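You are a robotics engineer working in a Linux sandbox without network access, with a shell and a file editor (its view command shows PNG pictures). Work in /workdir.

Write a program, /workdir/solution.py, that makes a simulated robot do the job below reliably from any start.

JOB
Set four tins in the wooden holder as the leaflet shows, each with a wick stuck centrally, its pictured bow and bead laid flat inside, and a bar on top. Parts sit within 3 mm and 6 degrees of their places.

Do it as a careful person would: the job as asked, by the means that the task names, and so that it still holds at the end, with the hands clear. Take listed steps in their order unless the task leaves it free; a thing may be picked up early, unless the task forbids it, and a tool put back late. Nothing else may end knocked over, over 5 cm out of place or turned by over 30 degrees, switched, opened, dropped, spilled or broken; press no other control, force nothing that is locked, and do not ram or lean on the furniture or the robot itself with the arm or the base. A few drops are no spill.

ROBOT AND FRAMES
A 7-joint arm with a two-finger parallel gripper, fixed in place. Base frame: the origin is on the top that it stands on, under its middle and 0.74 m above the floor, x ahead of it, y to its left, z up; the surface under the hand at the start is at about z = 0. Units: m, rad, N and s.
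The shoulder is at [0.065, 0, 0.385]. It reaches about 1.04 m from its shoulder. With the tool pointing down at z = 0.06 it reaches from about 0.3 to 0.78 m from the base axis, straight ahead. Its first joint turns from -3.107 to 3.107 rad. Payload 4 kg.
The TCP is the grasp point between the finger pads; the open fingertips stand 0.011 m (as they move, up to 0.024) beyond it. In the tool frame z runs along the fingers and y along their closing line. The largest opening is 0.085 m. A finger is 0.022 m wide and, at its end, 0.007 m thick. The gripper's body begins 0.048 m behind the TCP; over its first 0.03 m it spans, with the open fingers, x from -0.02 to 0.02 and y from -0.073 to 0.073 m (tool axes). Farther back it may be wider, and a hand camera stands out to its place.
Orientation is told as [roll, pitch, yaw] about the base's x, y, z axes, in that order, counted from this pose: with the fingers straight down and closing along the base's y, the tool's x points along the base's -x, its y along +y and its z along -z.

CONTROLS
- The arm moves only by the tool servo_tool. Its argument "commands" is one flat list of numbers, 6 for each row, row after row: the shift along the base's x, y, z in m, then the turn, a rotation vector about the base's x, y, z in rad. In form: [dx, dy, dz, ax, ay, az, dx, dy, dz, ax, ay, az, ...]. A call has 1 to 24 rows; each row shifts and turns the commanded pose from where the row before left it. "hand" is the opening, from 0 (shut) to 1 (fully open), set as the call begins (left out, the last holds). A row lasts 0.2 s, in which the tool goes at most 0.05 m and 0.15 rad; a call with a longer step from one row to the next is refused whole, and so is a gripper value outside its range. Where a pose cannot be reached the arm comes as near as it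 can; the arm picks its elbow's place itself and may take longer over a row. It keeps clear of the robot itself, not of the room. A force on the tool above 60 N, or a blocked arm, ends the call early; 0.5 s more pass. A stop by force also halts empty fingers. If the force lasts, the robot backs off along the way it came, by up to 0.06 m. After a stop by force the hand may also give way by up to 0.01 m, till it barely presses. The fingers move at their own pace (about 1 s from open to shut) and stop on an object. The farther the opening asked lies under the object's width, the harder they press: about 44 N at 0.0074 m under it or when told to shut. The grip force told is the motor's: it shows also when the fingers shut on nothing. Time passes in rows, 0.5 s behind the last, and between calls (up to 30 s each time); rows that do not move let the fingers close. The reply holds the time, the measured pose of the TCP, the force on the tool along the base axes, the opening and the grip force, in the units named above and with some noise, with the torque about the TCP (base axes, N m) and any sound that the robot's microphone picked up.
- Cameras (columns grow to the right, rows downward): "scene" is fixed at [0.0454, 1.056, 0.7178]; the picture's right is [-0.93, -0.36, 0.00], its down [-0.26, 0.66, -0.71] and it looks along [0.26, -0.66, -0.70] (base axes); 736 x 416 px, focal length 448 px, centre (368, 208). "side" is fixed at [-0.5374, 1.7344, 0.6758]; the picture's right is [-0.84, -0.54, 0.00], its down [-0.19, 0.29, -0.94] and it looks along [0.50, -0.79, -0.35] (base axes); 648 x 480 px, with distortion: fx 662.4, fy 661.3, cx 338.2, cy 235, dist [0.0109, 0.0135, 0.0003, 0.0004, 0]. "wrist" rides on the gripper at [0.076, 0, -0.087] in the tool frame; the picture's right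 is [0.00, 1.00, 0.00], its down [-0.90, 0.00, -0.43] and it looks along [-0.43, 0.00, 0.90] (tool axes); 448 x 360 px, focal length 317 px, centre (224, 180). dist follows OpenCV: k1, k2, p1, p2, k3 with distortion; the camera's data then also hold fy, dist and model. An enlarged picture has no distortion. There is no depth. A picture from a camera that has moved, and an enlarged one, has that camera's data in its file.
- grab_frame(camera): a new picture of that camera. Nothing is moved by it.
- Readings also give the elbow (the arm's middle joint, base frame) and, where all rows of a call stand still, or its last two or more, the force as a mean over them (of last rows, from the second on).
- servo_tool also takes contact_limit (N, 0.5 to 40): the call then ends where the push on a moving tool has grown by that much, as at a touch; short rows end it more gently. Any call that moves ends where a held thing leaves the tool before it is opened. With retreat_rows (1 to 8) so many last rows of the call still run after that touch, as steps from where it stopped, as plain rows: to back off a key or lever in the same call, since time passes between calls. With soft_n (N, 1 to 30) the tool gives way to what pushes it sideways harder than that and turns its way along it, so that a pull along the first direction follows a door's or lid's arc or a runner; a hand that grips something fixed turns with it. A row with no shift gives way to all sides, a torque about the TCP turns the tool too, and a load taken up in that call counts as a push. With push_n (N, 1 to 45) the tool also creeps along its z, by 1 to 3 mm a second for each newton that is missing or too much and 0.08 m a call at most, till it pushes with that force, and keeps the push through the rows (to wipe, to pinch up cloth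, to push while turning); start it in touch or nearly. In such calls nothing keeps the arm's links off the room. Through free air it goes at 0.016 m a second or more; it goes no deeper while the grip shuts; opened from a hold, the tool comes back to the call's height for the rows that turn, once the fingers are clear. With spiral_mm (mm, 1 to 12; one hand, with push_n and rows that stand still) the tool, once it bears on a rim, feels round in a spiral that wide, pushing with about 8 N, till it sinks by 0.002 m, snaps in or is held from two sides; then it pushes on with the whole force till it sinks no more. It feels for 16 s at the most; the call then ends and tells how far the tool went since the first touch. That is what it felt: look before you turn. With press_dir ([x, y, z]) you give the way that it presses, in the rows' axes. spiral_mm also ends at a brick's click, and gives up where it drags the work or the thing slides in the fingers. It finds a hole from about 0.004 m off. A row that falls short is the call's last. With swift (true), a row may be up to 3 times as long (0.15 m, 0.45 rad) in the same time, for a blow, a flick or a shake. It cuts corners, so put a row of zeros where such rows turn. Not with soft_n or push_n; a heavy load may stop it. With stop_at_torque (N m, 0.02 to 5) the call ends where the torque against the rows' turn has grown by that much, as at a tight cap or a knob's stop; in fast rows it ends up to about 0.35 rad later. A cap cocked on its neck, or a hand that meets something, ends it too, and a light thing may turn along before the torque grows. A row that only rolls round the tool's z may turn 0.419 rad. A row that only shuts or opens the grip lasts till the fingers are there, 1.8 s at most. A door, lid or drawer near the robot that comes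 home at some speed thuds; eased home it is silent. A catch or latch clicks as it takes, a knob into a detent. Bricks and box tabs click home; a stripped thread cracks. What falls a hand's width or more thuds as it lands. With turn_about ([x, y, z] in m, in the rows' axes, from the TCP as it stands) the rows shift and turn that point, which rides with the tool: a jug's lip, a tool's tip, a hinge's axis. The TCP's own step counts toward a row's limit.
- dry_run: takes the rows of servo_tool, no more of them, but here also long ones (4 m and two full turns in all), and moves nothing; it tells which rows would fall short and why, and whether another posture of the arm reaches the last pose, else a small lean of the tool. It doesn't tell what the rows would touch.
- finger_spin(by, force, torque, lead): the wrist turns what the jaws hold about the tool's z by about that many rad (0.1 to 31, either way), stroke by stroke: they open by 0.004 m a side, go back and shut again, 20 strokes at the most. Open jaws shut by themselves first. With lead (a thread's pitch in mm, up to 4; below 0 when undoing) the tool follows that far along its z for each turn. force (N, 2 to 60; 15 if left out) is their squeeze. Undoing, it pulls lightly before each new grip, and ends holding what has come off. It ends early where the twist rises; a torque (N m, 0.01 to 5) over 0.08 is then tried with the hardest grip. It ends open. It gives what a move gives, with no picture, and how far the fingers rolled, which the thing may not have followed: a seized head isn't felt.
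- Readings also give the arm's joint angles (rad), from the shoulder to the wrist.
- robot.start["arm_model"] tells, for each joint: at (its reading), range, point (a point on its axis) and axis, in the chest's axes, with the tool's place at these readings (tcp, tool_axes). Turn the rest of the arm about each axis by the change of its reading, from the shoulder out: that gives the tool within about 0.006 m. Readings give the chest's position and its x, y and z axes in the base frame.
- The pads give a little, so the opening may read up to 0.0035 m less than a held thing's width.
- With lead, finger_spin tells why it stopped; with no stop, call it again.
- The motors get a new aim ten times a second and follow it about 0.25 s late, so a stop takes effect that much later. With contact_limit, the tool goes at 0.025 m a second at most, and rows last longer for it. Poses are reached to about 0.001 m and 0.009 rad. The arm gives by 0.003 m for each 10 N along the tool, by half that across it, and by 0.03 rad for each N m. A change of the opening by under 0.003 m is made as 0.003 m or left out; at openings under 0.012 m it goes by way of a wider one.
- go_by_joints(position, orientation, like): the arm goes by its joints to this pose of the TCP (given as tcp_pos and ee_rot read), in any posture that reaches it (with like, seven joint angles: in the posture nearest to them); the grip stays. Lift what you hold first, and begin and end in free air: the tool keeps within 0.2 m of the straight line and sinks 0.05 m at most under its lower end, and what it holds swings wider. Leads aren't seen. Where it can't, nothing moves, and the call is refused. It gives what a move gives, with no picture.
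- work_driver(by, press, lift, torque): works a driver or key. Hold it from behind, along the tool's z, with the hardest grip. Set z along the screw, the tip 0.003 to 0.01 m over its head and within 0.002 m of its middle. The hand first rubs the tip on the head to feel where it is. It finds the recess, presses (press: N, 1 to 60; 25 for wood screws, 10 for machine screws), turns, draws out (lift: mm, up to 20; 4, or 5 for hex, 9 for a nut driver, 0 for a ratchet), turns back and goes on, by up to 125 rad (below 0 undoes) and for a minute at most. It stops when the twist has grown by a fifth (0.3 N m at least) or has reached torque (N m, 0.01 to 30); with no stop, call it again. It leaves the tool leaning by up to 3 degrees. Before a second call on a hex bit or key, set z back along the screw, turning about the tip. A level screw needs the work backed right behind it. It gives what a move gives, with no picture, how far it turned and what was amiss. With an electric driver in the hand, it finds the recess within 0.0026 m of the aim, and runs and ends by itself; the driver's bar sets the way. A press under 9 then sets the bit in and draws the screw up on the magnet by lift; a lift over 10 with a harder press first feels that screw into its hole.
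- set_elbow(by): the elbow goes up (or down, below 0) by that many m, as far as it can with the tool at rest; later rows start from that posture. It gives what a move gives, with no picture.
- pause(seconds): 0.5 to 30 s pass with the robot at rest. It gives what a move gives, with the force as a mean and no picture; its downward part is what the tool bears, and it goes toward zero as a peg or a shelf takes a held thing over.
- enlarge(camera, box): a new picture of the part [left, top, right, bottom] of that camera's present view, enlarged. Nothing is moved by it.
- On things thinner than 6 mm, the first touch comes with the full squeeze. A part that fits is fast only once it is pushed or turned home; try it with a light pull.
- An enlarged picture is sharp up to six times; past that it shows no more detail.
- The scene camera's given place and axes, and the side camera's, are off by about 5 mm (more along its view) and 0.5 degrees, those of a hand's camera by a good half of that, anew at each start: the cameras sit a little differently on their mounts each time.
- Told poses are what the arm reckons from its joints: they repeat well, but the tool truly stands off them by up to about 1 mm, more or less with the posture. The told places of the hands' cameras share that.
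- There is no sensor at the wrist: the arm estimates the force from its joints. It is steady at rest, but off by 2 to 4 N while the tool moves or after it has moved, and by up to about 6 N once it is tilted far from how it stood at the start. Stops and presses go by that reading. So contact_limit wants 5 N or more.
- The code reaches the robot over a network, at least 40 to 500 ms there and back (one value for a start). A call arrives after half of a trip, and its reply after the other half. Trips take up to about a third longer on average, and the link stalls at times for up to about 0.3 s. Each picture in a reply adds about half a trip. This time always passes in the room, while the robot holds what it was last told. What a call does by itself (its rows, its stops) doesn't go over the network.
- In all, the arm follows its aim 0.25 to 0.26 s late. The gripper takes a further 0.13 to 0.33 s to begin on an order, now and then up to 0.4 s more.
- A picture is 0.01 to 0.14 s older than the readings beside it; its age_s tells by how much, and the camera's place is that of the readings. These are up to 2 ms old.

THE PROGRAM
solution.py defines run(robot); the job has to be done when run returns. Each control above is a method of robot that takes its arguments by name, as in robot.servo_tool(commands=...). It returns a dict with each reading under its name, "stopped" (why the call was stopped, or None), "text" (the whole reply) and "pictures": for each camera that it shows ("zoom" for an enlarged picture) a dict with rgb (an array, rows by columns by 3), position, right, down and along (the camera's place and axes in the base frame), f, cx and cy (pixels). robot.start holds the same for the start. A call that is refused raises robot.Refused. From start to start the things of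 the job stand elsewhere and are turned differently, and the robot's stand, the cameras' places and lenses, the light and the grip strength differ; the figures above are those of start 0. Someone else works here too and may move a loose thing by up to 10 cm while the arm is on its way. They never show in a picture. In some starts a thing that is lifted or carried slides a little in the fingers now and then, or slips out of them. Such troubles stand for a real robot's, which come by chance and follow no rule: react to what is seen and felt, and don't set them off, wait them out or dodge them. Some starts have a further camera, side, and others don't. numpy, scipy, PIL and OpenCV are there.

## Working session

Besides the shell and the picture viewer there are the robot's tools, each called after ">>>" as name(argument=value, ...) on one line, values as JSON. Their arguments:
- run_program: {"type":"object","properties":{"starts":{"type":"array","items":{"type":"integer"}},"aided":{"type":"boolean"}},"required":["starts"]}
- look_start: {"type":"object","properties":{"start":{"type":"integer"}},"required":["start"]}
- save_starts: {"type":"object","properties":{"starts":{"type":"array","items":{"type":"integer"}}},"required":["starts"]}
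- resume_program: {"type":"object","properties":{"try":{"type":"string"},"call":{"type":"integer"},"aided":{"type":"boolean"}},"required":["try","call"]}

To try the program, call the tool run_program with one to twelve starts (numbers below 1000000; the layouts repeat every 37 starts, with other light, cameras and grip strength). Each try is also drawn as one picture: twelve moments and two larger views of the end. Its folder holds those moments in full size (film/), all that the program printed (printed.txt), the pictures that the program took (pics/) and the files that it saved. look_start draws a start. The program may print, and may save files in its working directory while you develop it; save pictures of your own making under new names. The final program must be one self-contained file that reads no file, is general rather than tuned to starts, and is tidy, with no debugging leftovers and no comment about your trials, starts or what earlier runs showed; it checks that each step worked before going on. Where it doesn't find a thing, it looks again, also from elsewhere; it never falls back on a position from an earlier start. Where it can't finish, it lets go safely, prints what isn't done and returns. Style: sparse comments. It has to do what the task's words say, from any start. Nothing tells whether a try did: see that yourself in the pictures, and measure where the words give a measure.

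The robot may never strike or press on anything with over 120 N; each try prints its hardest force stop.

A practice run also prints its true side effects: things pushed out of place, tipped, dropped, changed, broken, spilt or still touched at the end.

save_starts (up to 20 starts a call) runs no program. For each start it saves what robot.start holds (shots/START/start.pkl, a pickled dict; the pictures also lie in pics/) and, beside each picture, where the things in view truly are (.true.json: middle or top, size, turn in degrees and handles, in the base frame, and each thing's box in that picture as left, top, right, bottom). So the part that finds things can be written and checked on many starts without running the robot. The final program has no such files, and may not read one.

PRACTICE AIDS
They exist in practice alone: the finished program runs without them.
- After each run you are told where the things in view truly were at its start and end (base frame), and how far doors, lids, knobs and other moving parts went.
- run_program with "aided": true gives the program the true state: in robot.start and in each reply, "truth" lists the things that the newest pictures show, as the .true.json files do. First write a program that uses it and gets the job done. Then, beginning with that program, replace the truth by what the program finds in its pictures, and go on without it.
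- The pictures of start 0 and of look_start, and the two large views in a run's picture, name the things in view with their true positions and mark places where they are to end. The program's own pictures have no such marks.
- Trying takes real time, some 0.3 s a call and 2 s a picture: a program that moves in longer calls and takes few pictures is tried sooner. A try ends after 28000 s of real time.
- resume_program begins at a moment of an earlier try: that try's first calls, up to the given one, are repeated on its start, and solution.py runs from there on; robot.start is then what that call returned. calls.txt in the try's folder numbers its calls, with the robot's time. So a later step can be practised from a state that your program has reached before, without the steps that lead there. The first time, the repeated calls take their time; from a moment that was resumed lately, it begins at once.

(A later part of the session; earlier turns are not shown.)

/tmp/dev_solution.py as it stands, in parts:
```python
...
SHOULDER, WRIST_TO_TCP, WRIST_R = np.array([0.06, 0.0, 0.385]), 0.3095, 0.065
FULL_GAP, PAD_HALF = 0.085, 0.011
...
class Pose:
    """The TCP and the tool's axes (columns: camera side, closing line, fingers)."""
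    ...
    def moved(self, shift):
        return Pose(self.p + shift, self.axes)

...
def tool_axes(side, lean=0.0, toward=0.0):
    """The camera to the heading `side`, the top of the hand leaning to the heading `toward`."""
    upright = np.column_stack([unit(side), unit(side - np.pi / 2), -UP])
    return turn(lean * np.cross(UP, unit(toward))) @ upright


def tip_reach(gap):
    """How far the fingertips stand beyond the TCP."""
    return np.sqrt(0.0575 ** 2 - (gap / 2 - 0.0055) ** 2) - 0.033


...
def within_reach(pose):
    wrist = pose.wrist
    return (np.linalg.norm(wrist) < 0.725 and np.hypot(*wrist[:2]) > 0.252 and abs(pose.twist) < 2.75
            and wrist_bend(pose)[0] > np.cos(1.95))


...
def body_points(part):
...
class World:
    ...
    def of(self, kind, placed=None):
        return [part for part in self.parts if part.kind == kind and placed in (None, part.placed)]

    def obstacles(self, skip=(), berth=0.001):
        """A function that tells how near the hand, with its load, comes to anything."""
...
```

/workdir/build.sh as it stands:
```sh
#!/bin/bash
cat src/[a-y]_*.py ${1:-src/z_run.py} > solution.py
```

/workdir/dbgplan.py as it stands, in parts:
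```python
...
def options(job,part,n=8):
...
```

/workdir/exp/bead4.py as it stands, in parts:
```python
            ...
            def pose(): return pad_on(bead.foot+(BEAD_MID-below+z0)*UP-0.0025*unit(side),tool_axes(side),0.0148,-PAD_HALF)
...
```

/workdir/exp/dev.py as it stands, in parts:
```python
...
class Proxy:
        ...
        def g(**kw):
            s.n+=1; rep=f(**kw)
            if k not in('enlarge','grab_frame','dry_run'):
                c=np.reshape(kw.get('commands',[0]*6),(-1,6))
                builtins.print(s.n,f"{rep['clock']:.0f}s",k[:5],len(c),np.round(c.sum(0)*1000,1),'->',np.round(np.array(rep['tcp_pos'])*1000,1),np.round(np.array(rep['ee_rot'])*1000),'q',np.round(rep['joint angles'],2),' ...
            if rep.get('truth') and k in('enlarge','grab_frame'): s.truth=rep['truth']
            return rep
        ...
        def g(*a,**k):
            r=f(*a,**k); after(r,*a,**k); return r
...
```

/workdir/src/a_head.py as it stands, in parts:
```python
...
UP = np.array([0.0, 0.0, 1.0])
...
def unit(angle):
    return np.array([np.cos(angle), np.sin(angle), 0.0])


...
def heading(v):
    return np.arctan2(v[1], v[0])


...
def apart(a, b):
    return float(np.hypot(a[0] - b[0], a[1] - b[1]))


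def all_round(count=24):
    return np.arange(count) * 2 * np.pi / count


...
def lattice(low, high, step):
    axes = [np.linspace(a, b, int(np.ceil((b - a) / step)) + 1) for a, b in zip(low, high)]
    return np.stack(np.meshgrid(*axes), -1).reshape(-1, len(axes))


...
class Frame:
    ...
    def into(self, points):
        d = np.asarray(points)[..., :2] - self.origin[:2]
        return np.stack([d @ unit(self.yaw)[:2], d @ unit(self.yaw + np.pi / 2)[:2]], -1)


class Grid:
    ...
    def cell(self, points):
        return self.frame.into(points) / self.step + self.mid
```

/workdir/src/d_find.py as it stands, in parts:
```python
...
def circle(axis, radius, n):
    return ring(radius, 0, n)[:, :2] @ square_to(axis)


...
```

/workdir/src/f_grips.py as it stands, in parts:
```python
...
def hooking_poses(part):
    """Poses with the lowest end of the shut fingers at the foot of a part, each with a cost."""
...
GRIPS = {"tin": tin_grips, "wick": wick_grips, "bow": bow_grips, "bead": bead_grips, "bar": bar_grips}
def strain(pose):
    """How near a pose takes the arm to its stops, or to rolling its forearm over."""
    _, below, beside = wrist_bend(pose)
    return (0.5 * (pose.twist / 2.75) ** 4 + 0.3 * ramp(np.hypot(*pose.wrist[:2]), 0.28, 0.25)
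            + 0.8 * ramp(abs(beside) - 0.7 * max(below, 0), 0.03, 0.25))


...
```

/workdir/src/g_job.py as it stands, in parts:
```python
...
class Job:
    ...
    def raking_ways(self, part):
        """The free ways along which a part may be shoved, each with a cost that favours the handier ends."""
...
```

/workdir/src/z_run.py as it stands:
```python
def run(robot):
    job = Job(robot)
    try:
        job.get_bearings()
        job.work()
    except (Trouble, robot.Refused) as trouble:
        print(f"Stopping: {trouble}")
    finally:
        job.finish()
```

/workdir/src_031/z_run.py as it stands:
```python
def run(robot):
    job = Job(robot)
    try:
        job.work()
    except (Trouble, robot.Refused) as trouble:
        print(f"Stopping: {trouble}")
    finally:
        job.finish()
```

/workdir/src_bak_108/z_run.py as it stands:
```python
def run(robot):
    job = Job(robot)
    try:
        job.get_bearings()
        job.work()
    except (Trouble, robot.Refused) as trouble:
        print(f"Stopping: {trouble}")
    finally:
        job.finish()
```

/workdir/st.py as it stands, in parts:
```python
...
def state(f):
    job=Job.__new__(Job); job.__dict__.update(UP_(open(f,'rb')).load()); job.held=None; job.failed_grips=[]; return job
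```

View /workdir/runs/109_start30/film.png

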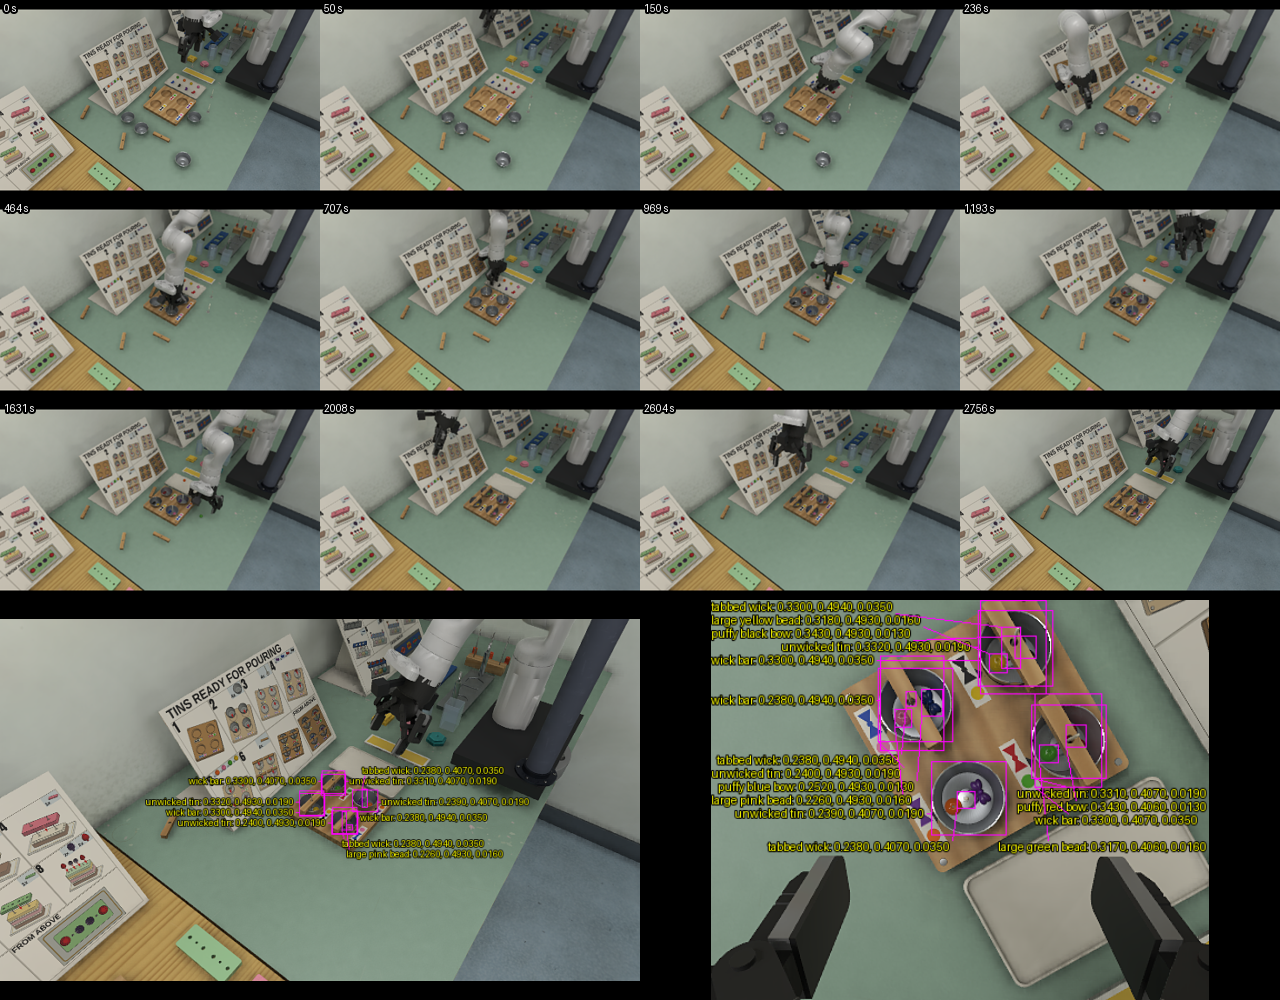

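```bash
cd /workdir && cat dbgplan.py st.py; ls runs/109_start30/state_bar3*; cat src/e_world.py
```

```text
from st import *
def options(job,part,n=8):
    w=job.world; cl=w.obstacles([part]); R=[]
    for g in GRIPS[part.kind](part,w):
        if within_reach(g.pose) and within_reach(g.hover):
            room=min(cl(g.pose.backed(b),g.wide) for b in (0,0.02,0.04,0.065))
            R.append((g.cost+strain(g.pose)+2*(not g.direct)+risk(room),g.cost,room*1000,*np.degrees(g.pose.tilt)[:2],g.pose.twist,g.wide,np.linalg.norm(g.pose.wrist)))
    R.sort(); print(len(R)); print(np.array(R[:n]))
    return R
from vv import *
class UP_(pickle.Unpickler):
    def persistent_load(self,name): return globals()[name]
def state(f):
    job=Job.__new__(Job); job.__dict__.update(UP_(open(f,'rb')).load()); job.held=None; job.failed_grips=[]; return job
runs/109_start30/state_bar3_1624.pkl
runs/109_start30/state_bar3_1724.pkl
runs/109_start30/state_bar3_1825.pkl
runs/109_start30/state_bar3_1924.pkl
runs/109_start30/state_bar3_2021.pkl
runs/109_start30/state_bar3_2122.pkl
runs/109_start30/state_bar3_2220.pkl
runs/109_start30/state_bar3_2320.pkl
runs/109_start30/state_bar3_2422.pkl
# ---------------------------------------------------------------- what stands on the bench

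STAND = np.array([-0.083, -0.123, 0.058]), np.array([0.123, 0.223, 0.101])
POLE = np.array([-0.085, 0.145, 0.0]), np.array([-0.015, 0.215, 0.7])
TRAY_HALF, TRAY_FLOOR, TRAY_RIM = np.array([0.097, 0.054]), 0.004, 0.008
CARD_HALF, CARD_TOP = np.array([0.092, 0.0225]), 0.0053
LEAFLET_WIDTH, LEAFLET_HEIGHT, LEAFLET_SLOPE, EASEL_DEPTH = 0.42, 0.3, np.radians(62), 0.2


def find_slab(views, area, palette, half):
    """A pale-edged, flat rectangle of the given size, or None."""
    grid = Grid(*area, 0.0025)
    edge, count = mosaic(views, grid, 0.007, palette.grey)
    taken, _ = mosaic(views, grid, 0.007, lambda view: 1 - palette.bare(view))
    taken[count == 0] = 0.5
    scores, yaws = best_turn(grid.step, 0.125, np.radians(np.arange(0, 180, 2)), lambda local: (
        mean_under(edge, inside(local, half) & ~inside(local, half - 0.004)) / 3
        + mean_under(taken, inside(local, half)) * 2 / 3
        - mean_under(taken, inside(local, half + 0.008) & ~inside(local, half + 0.001))))
    for row, col in summits(scores, 0.65, 20):
        return Frame(grid.place(col, row), grid.frame.yaw + yaws[row, col])
    return None


def find_leaflet(views, holder, palette):
    """The middle of the leaflet's foot, with x pointing behind it, or None."""
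    grid = Grid(holder, 0.6, 0.004)
    bare, count = mosaic(views, grid, 0.002, palette.bare)
    grey, _ = mosaic(views, grid, 0.002, palette.grey)
    sheet = np.float32((count > 0) * grey * (1 - bare))

    def score(local):
        depth, along = local[..., 0], abs(local[..., 1]) - LEAFLET_WIDTH / 2
        return (mean_under(sheet, (abs(depth - 0.005) < 0.005) & (along < 0))
                + mean_under(bare, (abs(depth + 0.005) < 0.005) & (along < 0))
                + mean_under(bare, (abs(depth - 0.005) < 0.005) & (abs(along - 0.02) < 0.02)) / 2) / 2.5

    scores, yaws = best_turn(grid.step, 0.26, np.radians(np.arange(0, 360, 1.5)), score)
    for row, col in summits(scores, 0.8, 30):
        return Frame(grid.place(col, row), holder.yaw + yaws[row, col])
    return None


def lies_on(frame, half, points):
    return inside(frame.into(points), half) if frame else np.zeros(np.shape(points)[:-1], bool)


def shell(low, high, step):
    points = lattice(low, high, step)
    return points[np.any(np.isclose(points, low) | np.isclose(points, high), axis=1)]


def body_points(part):
    if part.kind == "wick":
        return np.vstack([part.foot + np.outer(np.linspace(0, WICK_H, 15), part.axis), tab_ring(part.foot, part.axis, 12)])
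    if part.kind == "tin":
        return part.foot + np.vstack([ring(TIN_R, TIN_H, 48), ring(0.026, TIN_H / 2), ring(TIN_FOOT_R, 0)])
    if part.kind == "bead":
        return part.foot + np.vstack([ring(BEAD_R, BEAD_MID, 10), ring(0.004, 2 * BEAD_MID - 0.001, 5)])
    half, top = (BAR_HALF, BAR_H) if part.kind == "bar" else (BOW_HALF, BOW_H)
    points = part.frame.out(lattice(-half, half, 0.005), part.foot[2] + top)
    return points - np.outer((points - part.foot)[:, :2] @ part.axis[:2] / part.axis[2], UP)


def hull_points(part):
    """Points round all that a part hides from above."""
    points = body_points(part)
    if part.kind == "wick":
        return points
    points = np.vstack([points, points - np.outer(points[:, 2] - part.foot[2], UP) * (part.kind != "bead")])
    return (points[:, None] + ring(0.001, 0, 4)).reshape(-1, 3)


def box_gap(local, boxes):
    """The least distance of points from the boxes; below 0 inside one."""
    least = 1.0
    for low, high in boxes:
        beyond = np.maximum(np.subtract(low, local), local - high)
        worst = beyond.max(1)
        k = worst < min(least, 0.04)
        if k.any():
            least = min(least, np.where(worst[k] < 0, worst[k], np.linalg.norm(np.maximum(beyond[k], 0), axis=1)).min())
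    return min(least, 0.04)


class World:
    """The holder, the tray, the loose parts and whatever else is in the hand's way."""

    def __init__(self, views, holder):
        self.holder, self.area = holder, (holder, 0.45)
        self.palette = Palette(views, holder)
        self.leaflet = find_leaflet(views, holder, self.palette)
        self.parts, self.wall = [], 0.0
        self.map(views)

    def map(self, views):
        """Carves away all the space through which a camera has seen the bare top. Behind the holder that ends at a wall."""
        self.tray, self.card = (find_slab(views, self.area, self.palette, half) for half in (TRAY_HALF, CARD_HALF))
        self.grid = grid = Grid(self.holder, 0.6, 0.004)
        points = grid.points(0)
        clear = {view: cv2.erode(np.maximum(self.palette.bare(view), self.palette.wooden(view)), np.ones((2, 2)))
                 for view in views}
        known = self.on_holder(points, 0.006) | lies_on(self.tray, TRAY_HALF + 0.006, points)
        known |= lies_on(self.card, CARD_HALF + 0.006, points)
        known |= np.all((points[..., :2] > STAND[0][:2] - 0.03) & (points[..., :2] < STAND[1][:2] + 0.03), -1)
        for tin in spot_tins(views, self.area, self.palette):
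            if fit_rim(showing(views, tin.middle), tin).score > 0.4:
                known |= np.linalg.norm(points - tin.foot, axis=-1) < TIN_R + 0.012
        behind = np.zeros(grid.shape, bool)
        if self.leaflet:
            behind = inside(self.leaflet.into(points) - [0.15, 0], [0.152, LEAFLET_WIDTH / 2 + 0.004])

        bare, count = mosaic(views, grid, 0.0, self.palette.bare)
        self.wall = grid.local[ndimage.binary_opening(bare * count > 0.9, np.ones((3, 3)))][:, 0].max(initial=self.wall)
        if self.leaflet:  # the wall may look like the top, but the leaflet's easel stands close before it
            self.wall = min(self.wall, self.holder.into(self.leaflet.origin)[0] + EASEL_DEPTH)
        share, count = mosaic(views, grid, 0.004, clear.get)
        solid = ndimage.binary_opening((share * count < 0.5) & ~known & ~behind, np.ones((5, 5)))
        self.heights = np.zeros(grid.shape)
        blobs, _ = ndimage.label(solid)
        big = np.bincount(blobs.ravel())[blobs] * grid.step ** 2 > 0.005
        levels = np.arange(0.008, 0.275, 0.012)
        cloud = []
        for z in levels:
            self.heights[solid] = z
            share, count = mosaic(views, grid, z, clear.get)
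            above = solid & (share * count < 0.5) & (big | (z < 0.04))
            skin = solid & ~ndimage.binary_erosion(above, iterations=2, border_value=1)
            cloud.append(points[::2, ::2][skin[::2, ::2]] + z * UP)
            solid = above
        self.heights[behind] = 0.3
        cloud += [shell(*STAND, 0.012), shell(*POLE, 0.02)]
        if self.leaflet:
            face = lattice((0, -LEAFLET_WIDTH / 2), (LEAFLET_HEIGHT, LEAFLET_WIDTH / 2), 0.008)
            cloud.append(self.leaflet.out(face * [np.cos(LEAFLET_SLOPE), 1]) + np.outer(face[:, 0] * np.sin(LEAFLET_SLOPE), UP))
        self.furniture = np.vstack(cloud)

        top = lattice(HOLDER_LOW, HOLDER_HIGH, 0.005)
        top = top[np.linalg.norm(top[:, None] - POCKETS, axis=2).min(1) > POCKET_R]
        low = [self.holder.out(top, HOLDER_TOP)]
        if self.card:
            low.append(self.card.out(lattice(-CARD_HALF, CARD_HALF, 0.005), CARD_TOP))
        if self.tray:
            low.append(self.tray.out(shell(-TRAY_HALF + 0.001, TRAY_HALF - 0.001, 0.004), TRAY_RIM))
        self.fixtures = np.vstack(low)

    def on_holder(self, points, margin=0.0):
        local = self.holder.into(points)
        return np.all((local > HOLDER_LOW - margin) & (local < HOLDER_HIGH + margin), -1)

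    def pocket(self, k):
        return self.holder.out(POCKETS[k], POCKET_FLOOR)

    def cell(self, point):
        col, row = np.clip(self.grid.cell(point).round().astype(int), 0, 2 * self.grid.mid)
        return row, col

    def cluttered(self, point):
        return self.heights[self.cell(point)] > 0

    def tin_at(self, point):
        return next((tin for tin in self.of("tin") if apart(tin.foot, point) < TIN_R - 0.004), None)

    def floor(self, point):
        """The height of what a small thing at this place rests on."""
        if self.tin_at(point):
            return self.tin_at(point).foot[2] + TIN_FLOOR
        if self.on_holder(point):
            return POCKET_FLOOR if min(apart(self.pocket(k), point) for k in range(4)) < POCKET_R else HOLDER_TOP
        if lies_on(self.tray, TRAY_HALF, point):
            return TRAY_FLOOR
        return CARD_TOP if lies_on(self.card, CARD_HALF, point) else 0.0

    def others(self, part):
        """Points on all that stands on the bench besides a part."""
        return np.vstack([self.fixtures, self.furniture] + [body_points(other) for other in self.parts if other is not part])

    def alone(self, part):
        return cKDTree(self.others(part)[:, :2]).query(body_points(part)[:, :2])[0].min() > 0.008 and self.floor(part.foot) == 0

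    def grounded(self, part):
        """The part as it rests on its floor, if it was seen upright and near that."""
        floor = self.floor(part.foot)
        return part if part.leaning or abs(part.foot[2] - floor) > 0.003 else replace(part, foot=at_height(part.foot, floor))

    def relief(self, grid, radius):
        """The heights of the holder and of what is in its place there, each point widened by a radius."""
        heights = np.float32(self.on_holder(grid.points(0)) * (POCKET_FLOOR + TIN_FLOOR))
        points = np.vstack([self.fixtures] + [body_points(part) for part in self.parts if part.placed and part.kind != "wick"])
        points = points[inside(grid.frame.into(points), grid.mid * grid.step)]
        np.maximum.at(heights, tuple(grid.cell(points).round().astype(int).T[::-1]), points[:, 2])
        return ndimage.grey_dilation(heights, footprint=np.linalg.norm(Grid(grid.frame, radius, grid.step).local, axis=-1) <= radius)

    def pale_lines(self):
        """Points on the labels and the rims, which look like wicks."""
        labels = [self.holder.out(label + lattice(-LABEL_HALF, LABEL_HALF, 0.002), HOLDER_TOP) for label in LABELS]
        return np.vstack(labels + [tin.foot + ring(TIN_R - 0.0005, TIN_H, 120) for tin in self.of("tin")])

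    def of(self, kind, placed=None):
        return [part for part in self.parts if part.kind == kind and placed in (None, part.placed)]

    def obstacles(self, skip=(), berth=0.001):
        """A function that tells how near the hand, with its load, comes to anything."""
        small = np.vstack([self.fixtures] + [body_points(part) for part in self.parts if part not in skip])

        def clearance(pose, gap, load=()):
            boxes = finger_boxes(gap) + body_boxes(gap) + list(load)
            body = pose.out(np.vstack([corners(*box) for box in body_boxes(gap)]))
            rear = max(self.holder.into(body)[:, 0].max(), self.holder.into(SHOULDER + pose.wrist)[0] + WRIST_R)
            least = min(body[:, 2].min(), self.wall - 0.005 - rear)
            for points, size in ((self.furniture, 0.005), (small, berth)):
                near = points[(abs(points - pose.out([0, 0, -0.13])) < 0.25).all(1)]
                local = pose.into(near)
                local = local[(abs(local[:, :2]) < 0.14).all(1) & (local[:, 2] < 0.11)]
                if len(local):
                    least = min(least, box_gap(local, boxes) - size)
            return least

        return clearance
```

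```bash
cd /workdir && ./build.sh && python - <<'E'
from dbgplan import *
job=state('runs/109_start30/state_bar3_1624.pkl'); w=job.world
bar=w.of('bar',placed=False)[0]; print(bar.foot,np.degrees(bar.yaw),apart(bar.foot,SHOULDER),np.degrees(heading(bar.foot-SHOULDER)),'wall',w.wall,'leaf',w.holder.into(w.leaflet.origin),np.degrees(w.leaflet.yaw-w.holder.yaw),bar.flat, w.holder.origin,w.holder.yaw)
options(job,bar)
print(min((np.linalg.norm(g.pose.wrist),np.degrees(np.linalg.norm(g.pose.tilt)),g.wide) for g in GRIPS['bar'](bar,w)))
cl=w.obstacles([bar])
H=list(hooking_poses(bar)); print(len(H))
R=sorted([(-cl(p.moved(0.02*UP),0.0)*1000,c,np.degrees(np.linalg.norm(p.tilt)),np.linalg.norm(p.wrist),p.twist) for c,p in H]); print(np.array(R[:10]))
print([(round(c,2),np.round(b*1000)) for c,b in job.raking_ways(bar)])
img=np.uint8(np.clip(w.heights/0.3*255+ (w.heights>0)*60,0,255)); img=cv2.cvtColor(img,cv2.COLOR_GRAY2BGR)
for p in body_points(bar): r,c=w.cell(p); img[r,c]=(0,0,255)
r,c=w.cell(SHOULDER); cv2.circle(img,(int(c),int(r)),3,(0,255,0),-1)
cv2.imwrite('pics/m.png',cv2.resize(img[::-1],None,fx=2.5,fy=2.5,interpolation=cv2.INTER_NEAREST))
E
```

```text
[0.56 0.72 0.  ] 117.75453673118149 0.8789807057397095 55.017325790280104 wall 0.35174657022931677 leaf [ 0.15 -0.01] 1.5274671874432901 True [0.29 0.45 0.  ] 1.4434212610544477e-05
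5
[[ 36.2    1.77 -26.93  17.7  -33.63  -0.6    0.09   0.72]
 [ 36.3    1.87 -26.93  17.7  -33.63  -0.6    0.09   0.72]
 [ 38.55   1.97 -28.57  20.49 -38.94  -0.62   0.09   0.71]
 [ 38.59   2.07 -28.57  20.49 -38.94  -0.62   0.09   0.71]
 [ 40.35   2.07 -30.21  20.49 -38.94  -0.63   0.09   0.7 ]]
(np.float64(0.7018592773867651), np.float64(43.999999999999986), 0.085)
189
[[ 2.65  2.82 50.    0.72 -1.18]
 [ 2.65  2.93 50.    0.72  1.96]
 [ 3.05  2.8  50.    0.72 -0.66]
 [ 3.05  3.13 50.    0.72  2.48]
 [ 7.84  2.8  50.    0.72 -0.14]
 [10.11  2.8  50.    0.72  0.38]
 [10.49  2.84 50.    0.71  1.43]
 [14.    2.81 50.    0.71  0.91]
 [18.11  2.87 50.    0.71 -1.71]
 [18.78  1.68 34.    0.72 -0.51]]
[(np.float64(4.44), array([-28.,  53.,   0.])), (np.float64(3.92), array([-51.,  32.,   0.])), (np.float64(4.42), array([-25.,  16.,   0.])), (np.float64(3.4), array([-60.,   2.,   0.])), (np.float64(3.9), array([-30.,   1.,   0.])), (np.float64(3.13), array([-53., -28.,   0.])), (np.float64(3.63), array([-27., -14.,   0.])), (np.float64(3.65), array([-32., -51.,   0.])), (np.float64(4.15), array([-16., -25.,   0.])), (np.float64(4.17), array([ -2., -60.,   0.])), (np.float64(4.67), array([ -1., -30.,   0.])), (np.float64(4.7), array([ 28., -53.,   0.]))]
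```

View /workdir/pics/m.png

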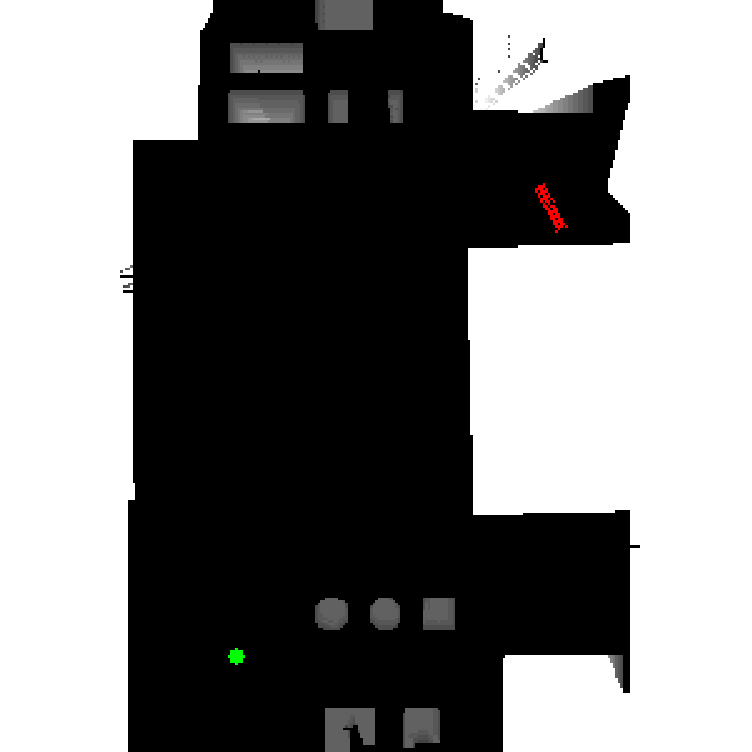

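```bash
cd /workdir && cat beads3.py; python beads3.py 5.5 109 | cut -c1-200; python beads3.py 5.5 108 | cut -c1-200
```

```text
from stats import *
def go(runs,rise):
  for r,t,k,acts,a,b in events(runs):
    if acts and acts[-1]=='bead' and 'bead' in b and 'bow' in a:
        T=trace(f'runs/{r}/trace.txt'); t=int(t[:-1])
        i=max(j for j,x in enumerate(T) if x['t']<=t and abs(x['cmd'][2]-rise)<0.01)
        L=[l for l in open(f'runs/{r}/log.txt') if l[0].isdigit() and t-70<int(l.split('s')[0])<=t and 'look #' in l]
        tin=np.array(re.search(r'tin \[(.*?)\]',[l for l in L if ' tin [' in l][-1])[1].split(),float)
        m=[l for l in open(f'runs/{r}/log.txt') if 'mount' in l][-1]; g=re.search(r'mount \[(.*?)\] \[(.*?)\] (\S+)',m)
        lev=float(g[1].split()[6]); o=np.array(g[2].split(),float); y=np.radians(float(g[3])); R=np.array([[np.cos(y),np.sin(y)],[-np.sin(y),np.cos(y)]])
        j=i-1
        while T[j-1]['gap']>0.0150: j-=1
        pre=T[j-1]; post=T[i-1]
        rel=R@(pre['p'][:2]-o[:2])-tin[:2]
        C=open(f'runs/{r}/calls.txt').read().split('\n'); tm={int(re.findall(r'\d+',c)[0]):float(re.findall(r'\d+\.\d+',c)[0]) for c in C if re.findall(r'\d+\.\d+',c) and c.strip()[0].isdigit()}; dur=[round(tm[T[q]['n']]-tm[T[q]['n']-1],1) for q in (j,j+1,i+1)]
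        f=lambda v:'(%4.1f,%4.1f)'%tuple(v[:2])
        print(r[-2:],t,k,dur[0],'tip',round(pre['p'][2]-lev-24.5-8,1),'rel',f(rel),'gaps',*[round(T[q]['gap']*1000,1) for q in range(j-1,i+3)],'mv',f(R@(post['p']-pre['p'])[:2]),f(R@(T[i]['p']-post['p'])[:2]),'dtin',f(b['tin']-a['tin']),'dbow',f(b['bow']-b['tin']-a['bow']+a['tin']),'bead',f(b['bead']-b['tin']),'TIP' if b['bead'][3]>9 else '')
if __name__=='__main__': go(sys.argv[2:],float(sys.argv[1]))
26 1864 0 1.0 tip 10.4 rel (-4.9, 0.5) gaps 12.8 16.8 16.8 16.8 12.8 12.8 mv ( 0.1,-0.2) ( 0.8, 0.5) dtin ( 0.0,-0.1) dbow (-0.0,-0.0) bead (-14.1,-0.7) 
26 1904 1 0.9 tip 9.9 rel (-5.5,-0.2) gaps 12.8 16.8 16.8 16.8 12.8 12.8 mv ( 0.0, 0.0) ( 0.2, 0.6) dtin (-0.0, 0.0) dbow (-0.0, 0.0) bead (-14.6,-0.6) 
26 1947 2 1.2 tip 9.9 rel (-4.2, 0.1) gaps 12.8 16.4 16.4 16.4 12.4 12.4 mv (-0.0, 0.1) ( 0.7, 0.4) dtin (-0.1, 0.0) dbow ( 0.0,-0.0) bead (-13.5,-0.3) 
26 1992 3 1.1 tip 9.6 rel (-4.2, 1.1) gaps 12.8 16.8 16.8 16.8 13.7 13.7 mv ( 0.0, 0.0) ( 0.2, 0.4) dtin ( 0.1, 0.0) dbow ( 0.6,-0.0) bead (-13.6, 0.2) 
26 2178 3 1.2 tip 9.9 rel (-4.8, 0.3) gaps 12.4 16.8 16.8 16.8 13.7 13.7 mv ( 0.3, 0.4) ( 0.4, 0.1) dtin ( 0.0, 0.0) dbow (-0.0, 0.0) bead (-13.3,-0.0) 
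27 1251 0 1.0 tip 10.1 rel (-5.4,-1.6) gaps 12.7 16.8 16.8 16.8 12.7 12.7 mv ( 0.5, 0.2) ( 1.0, 0.2) dtin (-0.2, 0.0) dbow ( 0.0, 0.1) bead (-15.5,-0.6) 
27 1400 0 1.6 tip 9.7 rel (-5.7,-0.5) gaps 12.3 15.6 15.6 15.6 12.3 12.3 mv ( 0.3,-0.2) ( 0.4,-0.3) dtin (-0.3,-0.4) dbow (-0.5,-0.3) bead (-15.2,-1.0) 
27 1541 0 1.5 tip 10.1 rel (-5.2,-0.9) gaps 12.7 16.8 16.8 16.8 12.7 12.7 mv (-0.1, 0.0) ( 0.2,-0.1) dtin (-0.0, 0.0) dbow ( 0.3,-0.2) bead (-13.2,-2.4) TIP
28 773 0 1.6 tip 9.8 rel (-3.1, 0.0) gaps 12.8 16.8 16.8 16.8 12.8 12.8 mv (-0.9,-0.3) ( 1.4, 0.1) dtin (-0.1,-0.0) dbow ( 0.7,-0.4) bead (-14.5, 0.2) 
28 1326 0 1.5 tip 10.1 rel (-3.8,-1.2) gaps 13.2 16.8 16.8 16.8 12.8 12.8 mv (-0.6,-0.3) ( 0.8, 0.4) dtin ( 0.1,-0.1) dbow ( 0.0, 0.0) bead (-15.3,-0.4) 
28 1381 1 1.5 tip 10.0 rel (-4.1, 0.5) gaps 12.8 16.8 16.8 16.8 12.8 12.8 mv ( 0.1,-0.1) ( 0.8,-0.0) dtin (-0.4, 0.1) dbow (-0.2, 0.5) bead (-15.4, 2.3) TIP
28 1512 1 1.5 tip 10.1 rel (-3.7,-0.5) gaps 12.8 16.4 16.4 16.8 13.6 13.6 mv ( 0.1,-0.0) ( 0.2, 0.3) dtin ( 0.1, 0.0) dbow ( 0.6,-0.4) bead (-14.1,-0.3) 
28 1562 2 1.4 tip 9.6 rel (-3.6, 0.0) gaps 12.8 16.4 16.4 16.4 12.4 12.4 mv ( 0.3, 0.1) ( 0.7, 0.1) dtin (-0.0,-0.0) dbow (-0.0, 0.0) bead (-14.0, 0.6) 
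28 1622 3 1.4 tip 9.8 rel (-3.3,-0.0) gaps 12.4 16.4 16.4 16.4 12.4 12.4 mv ( 0.1,-0.1) (-0.0,-0.1) dtin ( 0.0, 0.1) dbow ( 0.1,-0.3) bead (-13.5,-0.0) 
29 2067 0 1.4 tip 10.2 rel (-4.1, 1.1) gaps 13.1 16.7 16.7 16.7 12.7 12.7 mv (-0.2,-0.3) (-0.2,-0.7) dtin (-0.0, 0.0) dbow (-0.0, 0.0) bead (-13.8, 0.4) 
29 2116 1 1.7 tip 10.2 rel (-4.6, 1.3) gaps 12.3 16.3 16.3 16.3 12.3 12.3 mv ( 0.1,-0.1) ( 0.2, 0.2) dtin (-0.1, 0.2) dbow ( 0.4, 0.1) bead (-15.9, 2.4) TIP
29 2292 1 1.8 tip 10.0 rel (-4.2, 1.3) gaps 13.1 17.3 17.3 17.3 14.1 14.1 mv ( 0.1,-0.1) ( 1.2, 0.4) dtin ( 0.3, 0.4) dbow ( 0.8, 0.4) bead (-12.6, 3.4) TIP
29 2692 1 1.5 tip 9.4 rel (-4.4, 0.1) gaps 13.1 16.7 16.7 16.7 12.7 12.7 mv ( 0.2, 0.1) (-0.1,-0.5) dtin ( 0.1, 0.0) dbow (-0.0, 0.0) bead (-14.0,-0.1) 
29 2757 2 1.5 tip 9.3 rel (-4.7, 1.2) gaps 12.7 16.7 16.7 16.7 12.7 12.7 mv ( 0.1, 0.0) ( 0.9, 0.2) dtin (-0.0, 0.3) dbow (-0.0,-0.0) bead (-14.3,-0.1) 
29 2811 3 1.5 tip 9.5 rel (-4.4, 0.1) gaps 12.7 16.7 16.7 16.7 12.7 12.7 mv ( 0.2, 0.2) (-0.4,-0.0) dtin ( 0.0, 0.0) dbow ( 0.0, 0.0) bead (-14.7, 0.1) 
30 1035 0 1.5 tip 9.5 rel (-5.1,-0.1) gaps 13.1 17.3 17.3 17.3 14.0 14.0 mv ( 0.1,-0.0) ( 0.4, 0.2) dtin ( 0.0,-0.1) dbow ( 0.0, 0.0) bead (-13.8, 0.0) 
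30 1094 1 1.3 tip 10.1 rel (-4.4,-0.1) gaps 13.1 16.8 16.8 16.8 12.9 12.9 mv (-0.1, 0.1) ( 0.5, 0.2) dtin (-0.2,-0.9) dbow ( 0.5,-0.1) bead (-13.7, 0.8) 
30 1140 2 1.4 tip 9.7 rel (-4.9, 0.2) gaps 12.9 16.8 16.8 16.8 12.9 12.9 mv ( 0.2,-0.1) ( 0.7, 0.2) dtin (-0.2,-0.3) dbow ( 0.0, 0.2) bead (-15.7,-1.7) TIP
30 1697 2 1.7 tip 10.0 rel (-4.9,-0.2) gaps 12.9 16.8 16.8 16.8 12.9 12.9 mv ( 0.2, 0.2) ( 0.5, 0.2) dtin (-0.0,-0.3) dbow ( 0.2,-0.3) bead (-13.9,-0.7) 
30 1752 3 1.4 tip 9.6 rel (-4.7,-0.1) gaps 12.9 16.3 16.3 16.3 12.4 12.4 mv ( 0.1, 0.1) (-0.3, 0.7) dtin (-0.3,-0.2) dbow ( 0.1,-1.1) bead (-14.2,-0.0) 
31 1558 0 1.2 tip 9.4 rel (-4.0, 0.7) gaps 12.3 16.4 16.4 16.4 12.3 12.3 mv (-0.4,-0.2) ( 0.8, 0.5) dtin (-0.1, 0.0) dbow ( 0.0, 1.1) bead (-14.1,-0.0) 
31 1767 0 1.2 tip 9.5 rel (-3.9,-0.7) gaps 13.7 17.2 17.2 17.2 13.3 13.3 mv (-0.1, 0.1) ( 0.0, 0.0) dtin ( 0.1,-0.0) dbow (-0.0, 0.0) bead (-13.5, 0.2) 
31 1825 1 1.5 tip 9.7 rel (-4.8, 0.3) gaps 12.7 16.4 16.4 16.4 12.3 12.3 mv ( 0.1, 0.1) ( 0.4,-0.2) dtin ( 0.1, 0.1) dbow ( 0.0, 0.0) bead (-13.8, 0.0) 
31 1868 2 1.5 tip 9.7 rel (-4.5,-0.0) gaps 13.3 17.2 17.2 17.2 13.3 13.3 mv ( 0.2, 0.1) (-0.1, 0.0) dtin (-0.0,-0.0) dbow ( 0.4, 0.2) bead (-15.8,-1.7) TIP
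31 1992 2 1.2 tip 9.9 rel (-4.7, 1.1) gaps 12.7 16.8 16.8 16.8 13.7 13.7 mv ( 0.1,-0.0) ( 0.1, 0.1) dtin ( 0.0, 0.0) dbow ( 0.0, 0.0) bead (-13.6, 0.9) 
31 2034 3 1.2 tip 9.5 rel (-3.9,-0.4) gaps 12.3 16.4 16.4 16.4 12.3 12.3 mv ( 0.0, 0.0) ( 0.1, 0.1) dtin ( 0.0,-0.0) dbow ( 0.0, 0.0) bead (-13.7,-0.8) 
44 1692 0 1.5 tip 10.3 rel (-3.5, 0.6) gaps 12.7 17.3 17.3 17.3 13.9 13.9 mv (-0.8,-1.2) ( 0.8, 0.8) dtin (-0.0,-0.0) dbow (-0.0,-0.0) bead (-13.9,-0.8) 
44 1751 1 1.9 tip 9.8 rel (-5.3,-0.2) gaps 12.7 16.8 16.8 16.8 12.7 12.7 mv ( 0.2, 0.1) ( 0.6, 0.1) dtin (-0.0,-0.0) dbow ( 0.0, 0.0) bead (-14.9,-0.2) 
44 1821 2 1.5 tip 9.6 rel (-5.4,-0.6) gaps 13.2 17.3 17.3 17.3 13.9 13.9 mv ( 0.1, 0.1) ( 0.8, 0.3) dtin ( 0.0,-0.0) dbow (-0.0, 0.0) bead (-15.0, 0.1) 
44 1938 2 1.9 tip 9.8 rel (-5.3, 0.9) gaps 12.7 16.8 16.8 16.8 12.7 12.7 mv ( 0.2, 0.1) ( 1.2,-0.5) dtin (-0.1, 0.9) dbow (-0.0, 0.1) bead (-15.0, 0.1) 
44 2203 2 2.3 tip 9.9 rel (-4.8, 0.9) gaps 12.7 15.6 15.6 15.6 11.5 11.5 mv ( 0.3,-0.1) ( 0.2, 0.8) dtin (-1.0, 0.2) dbow ( 0.0,-0.1) bead (-15.3, 0.9) TIP
44 2461 2 1.9 tip 9.6 rel (-6.1,-0.2) gaps 12.7 16.8 16.8 16.8 13.7 13.7 mv ( 0.2, 0.2) ( 1.1,-0.3) dtin ( 0.0,-0.0) dbow (-0.0,-0.0) bead (-15.1, 0.1) 
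44 2517 3 1.9 tip 9.8 rel (-4.6, 0.1) gaps 12.7 16.3 16.3 16.3 12.5 12.5 mv (-0.3,-0.2) ( 1.6,-0.2) dtin ( 0.1, 0.3) dbow ( 0.0,-0.0) bead (-15.3,-0.6) 
47 1057 0 1.8 tip 9.6 rel (-4.4, 0.1) gaps 13.1 17.3 17.3 17.3 14.0 14.0 mv ( 0.1,-0.1) ( 0.7, 0.1) dtin ( 0.1,-0.0) dbow (-0.0, 0.0) bead (-13.7, 0.3) 
47 1105 1 1.6 tip 9.9 rel (-4.3,-0.1) gaps 12.8 16.7 16.7 16.7 12.8 12.8 mv ( 0.1,-0.1) ( 0.2,-0.1) dtin (-0.3,-0.2) dbow ( 0.1, 0.0) bead (-13.9,-0.2) 
47 1164 2 1.6 tip 10.0 rel (-4.1,-0.7) gaps 12.8 16.7 16.7 16.7 12.8 12.8 mv ( 0.1, 0.1) (-0.1, 0.5) dtin ( 0.0,-0.2) dbow ( 0.3, 1.0) bead (-14.4,-0.3) 
47 1210 3 1.3 tip 9.6 rel (-4.6,-0.8) gaps 12.4 16.4 16.4 16.4 12.4 12.4 mv ( 0.0, 0.0) ( 0.9, 0.1) dtin (-0.0,-0.1) dbow (-0.0,-0.0) bead (-14.5,-0.1) 
50 1196 0 1.4 tip 9.2 rel (-4.9,-0.5) gaps 12.9 16.4 16.4 16.4 12.5 12.5 mv ( 0.0, 0.0) ( 0.3, 0.1) dtin (-0.3,-0.2) dbow ( 0.0,-0.0) bead (-15.3,-1.2) 
50 1810 0 1.0 tip 10.4 rel (-4.3,-1.0) gaps 12.5 16.4 16.4 16.4 12.5 12.5 mv (-0.1,-0.0) (-0.2, 0.2) dtin ( 0.2,-0.2) dbow (-0.1,-0.0) bead (-15.1, 0.1) 
50 1854 1 1.5 tip 9.1 rel (-4.2, 0.0) gaps 13.3 16.8 16.8 16.8 12.9 12.9 mv ( 0.1, 0.1) ( 0.9, 0.0) dtin (-0.1, 0.1) dbow (-0.3, 0.3) bead (-13.9, 0.6) 
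50 1889 2 1.1 tip 9.2 rel (-4.6, 0.0) gaps 12.5 16.4 16.4 16.4 12.5 12.5 mv ( 0.1, 0.1) ( 0.7,-0.5) dtin ( 0.0,-0.0) dbow ( 0.0, 0.0) bead (-14.5, 0.5) 
50 1942 3 1.1 tip 9.4 rel (-5.2,-1.1) gaps 13.3 16.8 16.8 16.8 12.9 12.9 mv (-0.0, 0.1) ( 0.8, 0.5) dtin (-0.2,-0.6) dbow ( 0.0,-0.1) bead (-14.6,-0.1) 
54 1018 0 1.6 tip 10.1 rel (-5.4,-0.4) gaps 12.8 16.4 16.4 16.4 12.4 12.4 mv ( 0.1, 0.1) ( 0.0,-0.3) dtin (-0.1, 0.0) dbow (-0.0, 0.0) bead (-14.9, 0.1) 
54 1072 1 1.7 tip 9.5 rel (-4.1, 0.6) gaps 12.8 16.8 16.8 16.8 12.8 12.8 mv ( 0.2, 0.1) ( 0.5,-0.9) dtin ( 0.0,-0.0) dbow (-0.1, 0.0) bead (-14.3, 0.5) 
54 1122 2 1.3 tip 9.6 rel (-4.0, 0.0) gaps 12.8 16.8 16.8 16.8 13.6 13.6 mv ( 0.3, 0.1) ( 0.1, 0.1) dtin (-0.0, 0.0) dbow ( 0.2,-0.0) bead (-13.8, 0.6) 
54 1167 3 1.3 tip 9.2 rel (-3.6,-0.0) gaps 12.8 16.8 16.8 16.8 13.6 13.6 mv ( 0.1, 0.1) (-0.0, 0.1) dtin (-0.1,-0.1) dbow (-0.0,-0.0) bead (-14.0,-0.2) 
58 1104 0 1.4 tip 10.2 rel (-3.4,-0.5) gaps 12.7 16.8 16.8 16.8 12.7 12.7 mv ( 0.1,-0.1) (-0.3, 0.2) dtin (-0.1,-0.1) dbow ( 0.1,-0.3) bead (-14.4,-0.1) 
58 1163 1 1.3 tip 9.4 rel (-4.3,-0.7) gaps 12.7 16.5 16.5 16.5 12.5 12.5 mv ( 0.1,-0.1) ( 0.8, 0.3) dtin ( 0.0, 0.1) dbow ( 0.0, 0.0) bead (-14.1,-0.0) 
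58 1209 2 1.4 tip 9.8 rel (-3.6,-0.7) gaps 12.7 16.8 16.8 16.8 12.7 12.7 mv ( 0.2, 0.1) ( 0.6, 0.4) dtin (-0.0, 0.1) dbow ( 0.0, 0.1) bead (-13.1,-0.1) 
58 1267 3 1.4 tip 9.4 rel (-5.1, 0.2) gaps 12.0 16.0 16.0 16.0 12.0 12.0 mv ( 0.3, 0.1) (-0.5,-0.4) dtin (-0.0,-0.1) dbow ( 0.0, 0.0) bead (-14.6, 0.0) 
61 1389 0 1.6 tip 9.4 rel (-4.4,-0.1) gaps 13.2 17.1 17.1 17.1 13.2 13.2 mv ( 0.2, 0.2) ( 0.4, 0.2) dtin (-0.1,-0.1) dbow (-0.2,-0.2) bead (-14.2, 0.5) 
61 1510 0 1.1 tip 10.3 rel (-3.7, 0.2) gaps 14.8 17.9 17.9 14.0 14.0 mv ( 0.0, 0.0) ( 0.1, 0.4) dtin ( 0.1, 0.5) dbow ( 0.9,-0.6) bead (-13.4, 0.8) 
61 1837 0 1.5 tip 9.5 rel (-4.9, 0.2) gaps 12.9 16.5 16.5 16.5 12.3 12.3 mv ( 0.1, 0.1) ( 1.1, 0.1) dtin (-0.0,-0.1) dbow (-0.0, 0.0) bead (-14.6, 0.8) 
61 1887 1 1.5 tip 10.4 rel (-3.7, 0.2) gaps 12.9 16.8 16.8 16.8 12.9 12.9 mv ( 0.3,-0.1) ( 0.1, 0.2) dtin (-0.1,-0.4) dbow ( 0.1,-0.0) bead (-12.8, 0.6) 
61 1943 2 1.8 tip 9.0 rel (-4.5, 0.3) gaps 12.9 16.8 16.8 16.8 13.7 13.7 mv ( 0.2, 0.2) ( 0.9, 0.6) dtin (-0.3, 0.4) dbow ( 0.1,-0.0) bead (-13.5, 0.3) 
61 2016 3 1.8 tip 9.8 rel (-5.5, 0.1) gaps 12.3 16.5 16.5 16.5 13.7 13.7 mv ( 0.1, 0.1) (-0.1, 0.1) dtin (-0.1, 0.0) dbow (-0.0, 0.0) bead (-14.7, 0.2) 
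```

```bash
cd /workdir && python - <<'E'
from dbgplan import *
import time
job=state('runs/109_start30/state_bar3_1624.pkl'); w=job.world
bar=w.of('bar',placed=False)[0]
cl=w.obstacles([bar])
tips = lattice((-PAD_HALF, -0.0075, tip_reach(0.0)), (PAD_HALF, 0.0075, tip_reach(0.0)), 0.004)
R=[];t=time.time()
for side,lean,toward in itertools.product(all_round(12),(34,42,50,58,66),all_round(48)):
    axes=tool_axes(side,np.radians(lean),toward); ends=tips@axes.T
    for along in (0,0.025,-0.025,0.033,-0.033):
        pose=Pose(bar.foot+along*unit(bar.yaw)-ends[ends[:,2]<ends[:,2].min()+0.004].mean(0),axes)
        if within_reach(pose): R.append((-cl(pose.moved(0.004*UP),0.0)*1000,-cl(pose.moved(0.014*UP),0.0)*1000,strain(pose),lean,np.degrees(toward),np.degrees(side),along*1000,np.linalg.norm(pose.wrist),pose.twist))
print(time.time()-t,len(R)); R.sort(); print(np.array(R[:40]))
E
```

```text
7.415223836898804 2519
[[ -3.15  -4.43   0.82  50.   202.5    0.    33.     0.72  -1.19]
 [ -1.91  -3.21   0.8   50.   202.5   30.    33.     0.72  -0.67]
 [  0.35  -0.98   0.82  58.   202.5    0.    33.     0.71  -1.22]
 [  1.01  -0.21   0.8   58.   202.5   30.    33.     0.71  -0.7 ]
 [  4.02   2.69   0.8   50.   202.5   60.    33.     0.72  -0.15]
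 [  4.03   2.77   0.82  50.   202.5    0.    25.     0.72  -1.18]
 [  4.92   3.15   0.12  42.   210.    30.    33.     0.72  -0.61]
 [  4.92   3.15   0.48  42.   210.   210.    33.     0.72   2.53]
 [  5.51   4.12   0.8   58.   202.5   60.    33.     0.71  -0.18]
 [  5.57   4.31   0.8   50.   202.5   90.    33.     0.72   0.37]
 [  5.95   4.71   0.14  42.   210.     0.    33.     0.72  -1.13]
 [  5.95   4.71   0.27  42.   210.   180.    33.     0.72   2.01]
 [  6.05   4.75   0.8   50.   202.5   30.    25.     0.72  -0.66]
 [  6.37   6.53   0.82  58.   202.5    0.    25.     0.71  -1.21]
 [  7.06   2.4    0.8   66.   202.5   30.    33.     0.71  -0.73]
 [  7.74   6.74   0.84  50.   202.5  150.    33.     0.72   1.43]
 [  7.82   7.28   0.09  42.   210.    60.    33.     0.72  -0.09]
 [  8.3    1.38   0.82  66.   202.5    0.    33.     0.71  -1.25]
 [  8.45   6.69   0.8   50.   210.    30.    33.     0.7   -0.64]
 [  8.88   7.74   0.8   58.   202.5   30.    25.     0.71  -0.69]
 [  8.92   8.23   0.94  50.   210.   180.    33.     0.7    1.98]
 [  8.92   8.23   0.82  50.   210.     0.    33.     0.7   -1.16]
 [  8.95   8.06   0.8   50.   202.5   60.    25.     0.72  -0.14]
 [  9.02   7.37   0.8   66.   202.5   60.    33.     0.71  -0.2 ]
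 [  9.1    7.76   0.8   58.   202.5   90.    33.     0.71   0.34]
 [  9.48   7.64   0.83  58.   202.5  150.    33.     0.71   1.4 ]
 [  9.74   7.99   0.82  66.   202.5    0.    25.     0.7   -1.24]
 [ 10.12   6.69   1.14  50.   210.   210.    33.     0.7    2.51]
 [ 10.16   9.89   0.81  50.   202.5  120.    33.     0.72   0.9 ]
 [ 10.52   0.52   0.93  50.   202.5  180.    33.     0.72   1.95]
 [ 10.52   2.77   0.93  50.   202.5  180.    25.     0.72   1.96]
 [ 11.15   9.38   0.18  42.   210.    30.    25.     0.72  -0.6 ]
 [ 11.15   9.38   0.54  42.   210.   210.    25.     0.72   2.54]
 [ 11.24  10.63   0.8   58.   202.5   60.    25.     0.71  -0.17]
 [ 11.26   9.74   0.8   66.   202.5   30.    25.     0.7   -0.72]
 [ 11.35  10.81   0.18  42.   210.   150.    33.     0.72   1.49]
 [ 11.35  10.8    0.2   42.   210.   330.    33.     0.72  -1.65]
 [ 11.76   1.76   1.13  50.   202.5  210.    33.     0.72   2.47]
 [ 11.76   4.75   1.13  50.   202.5  210.    25.     0.72   2.48]
 [ 11.82  16.25   0.35  42.   210.   300.    33.     0.72  -2.18]]
```

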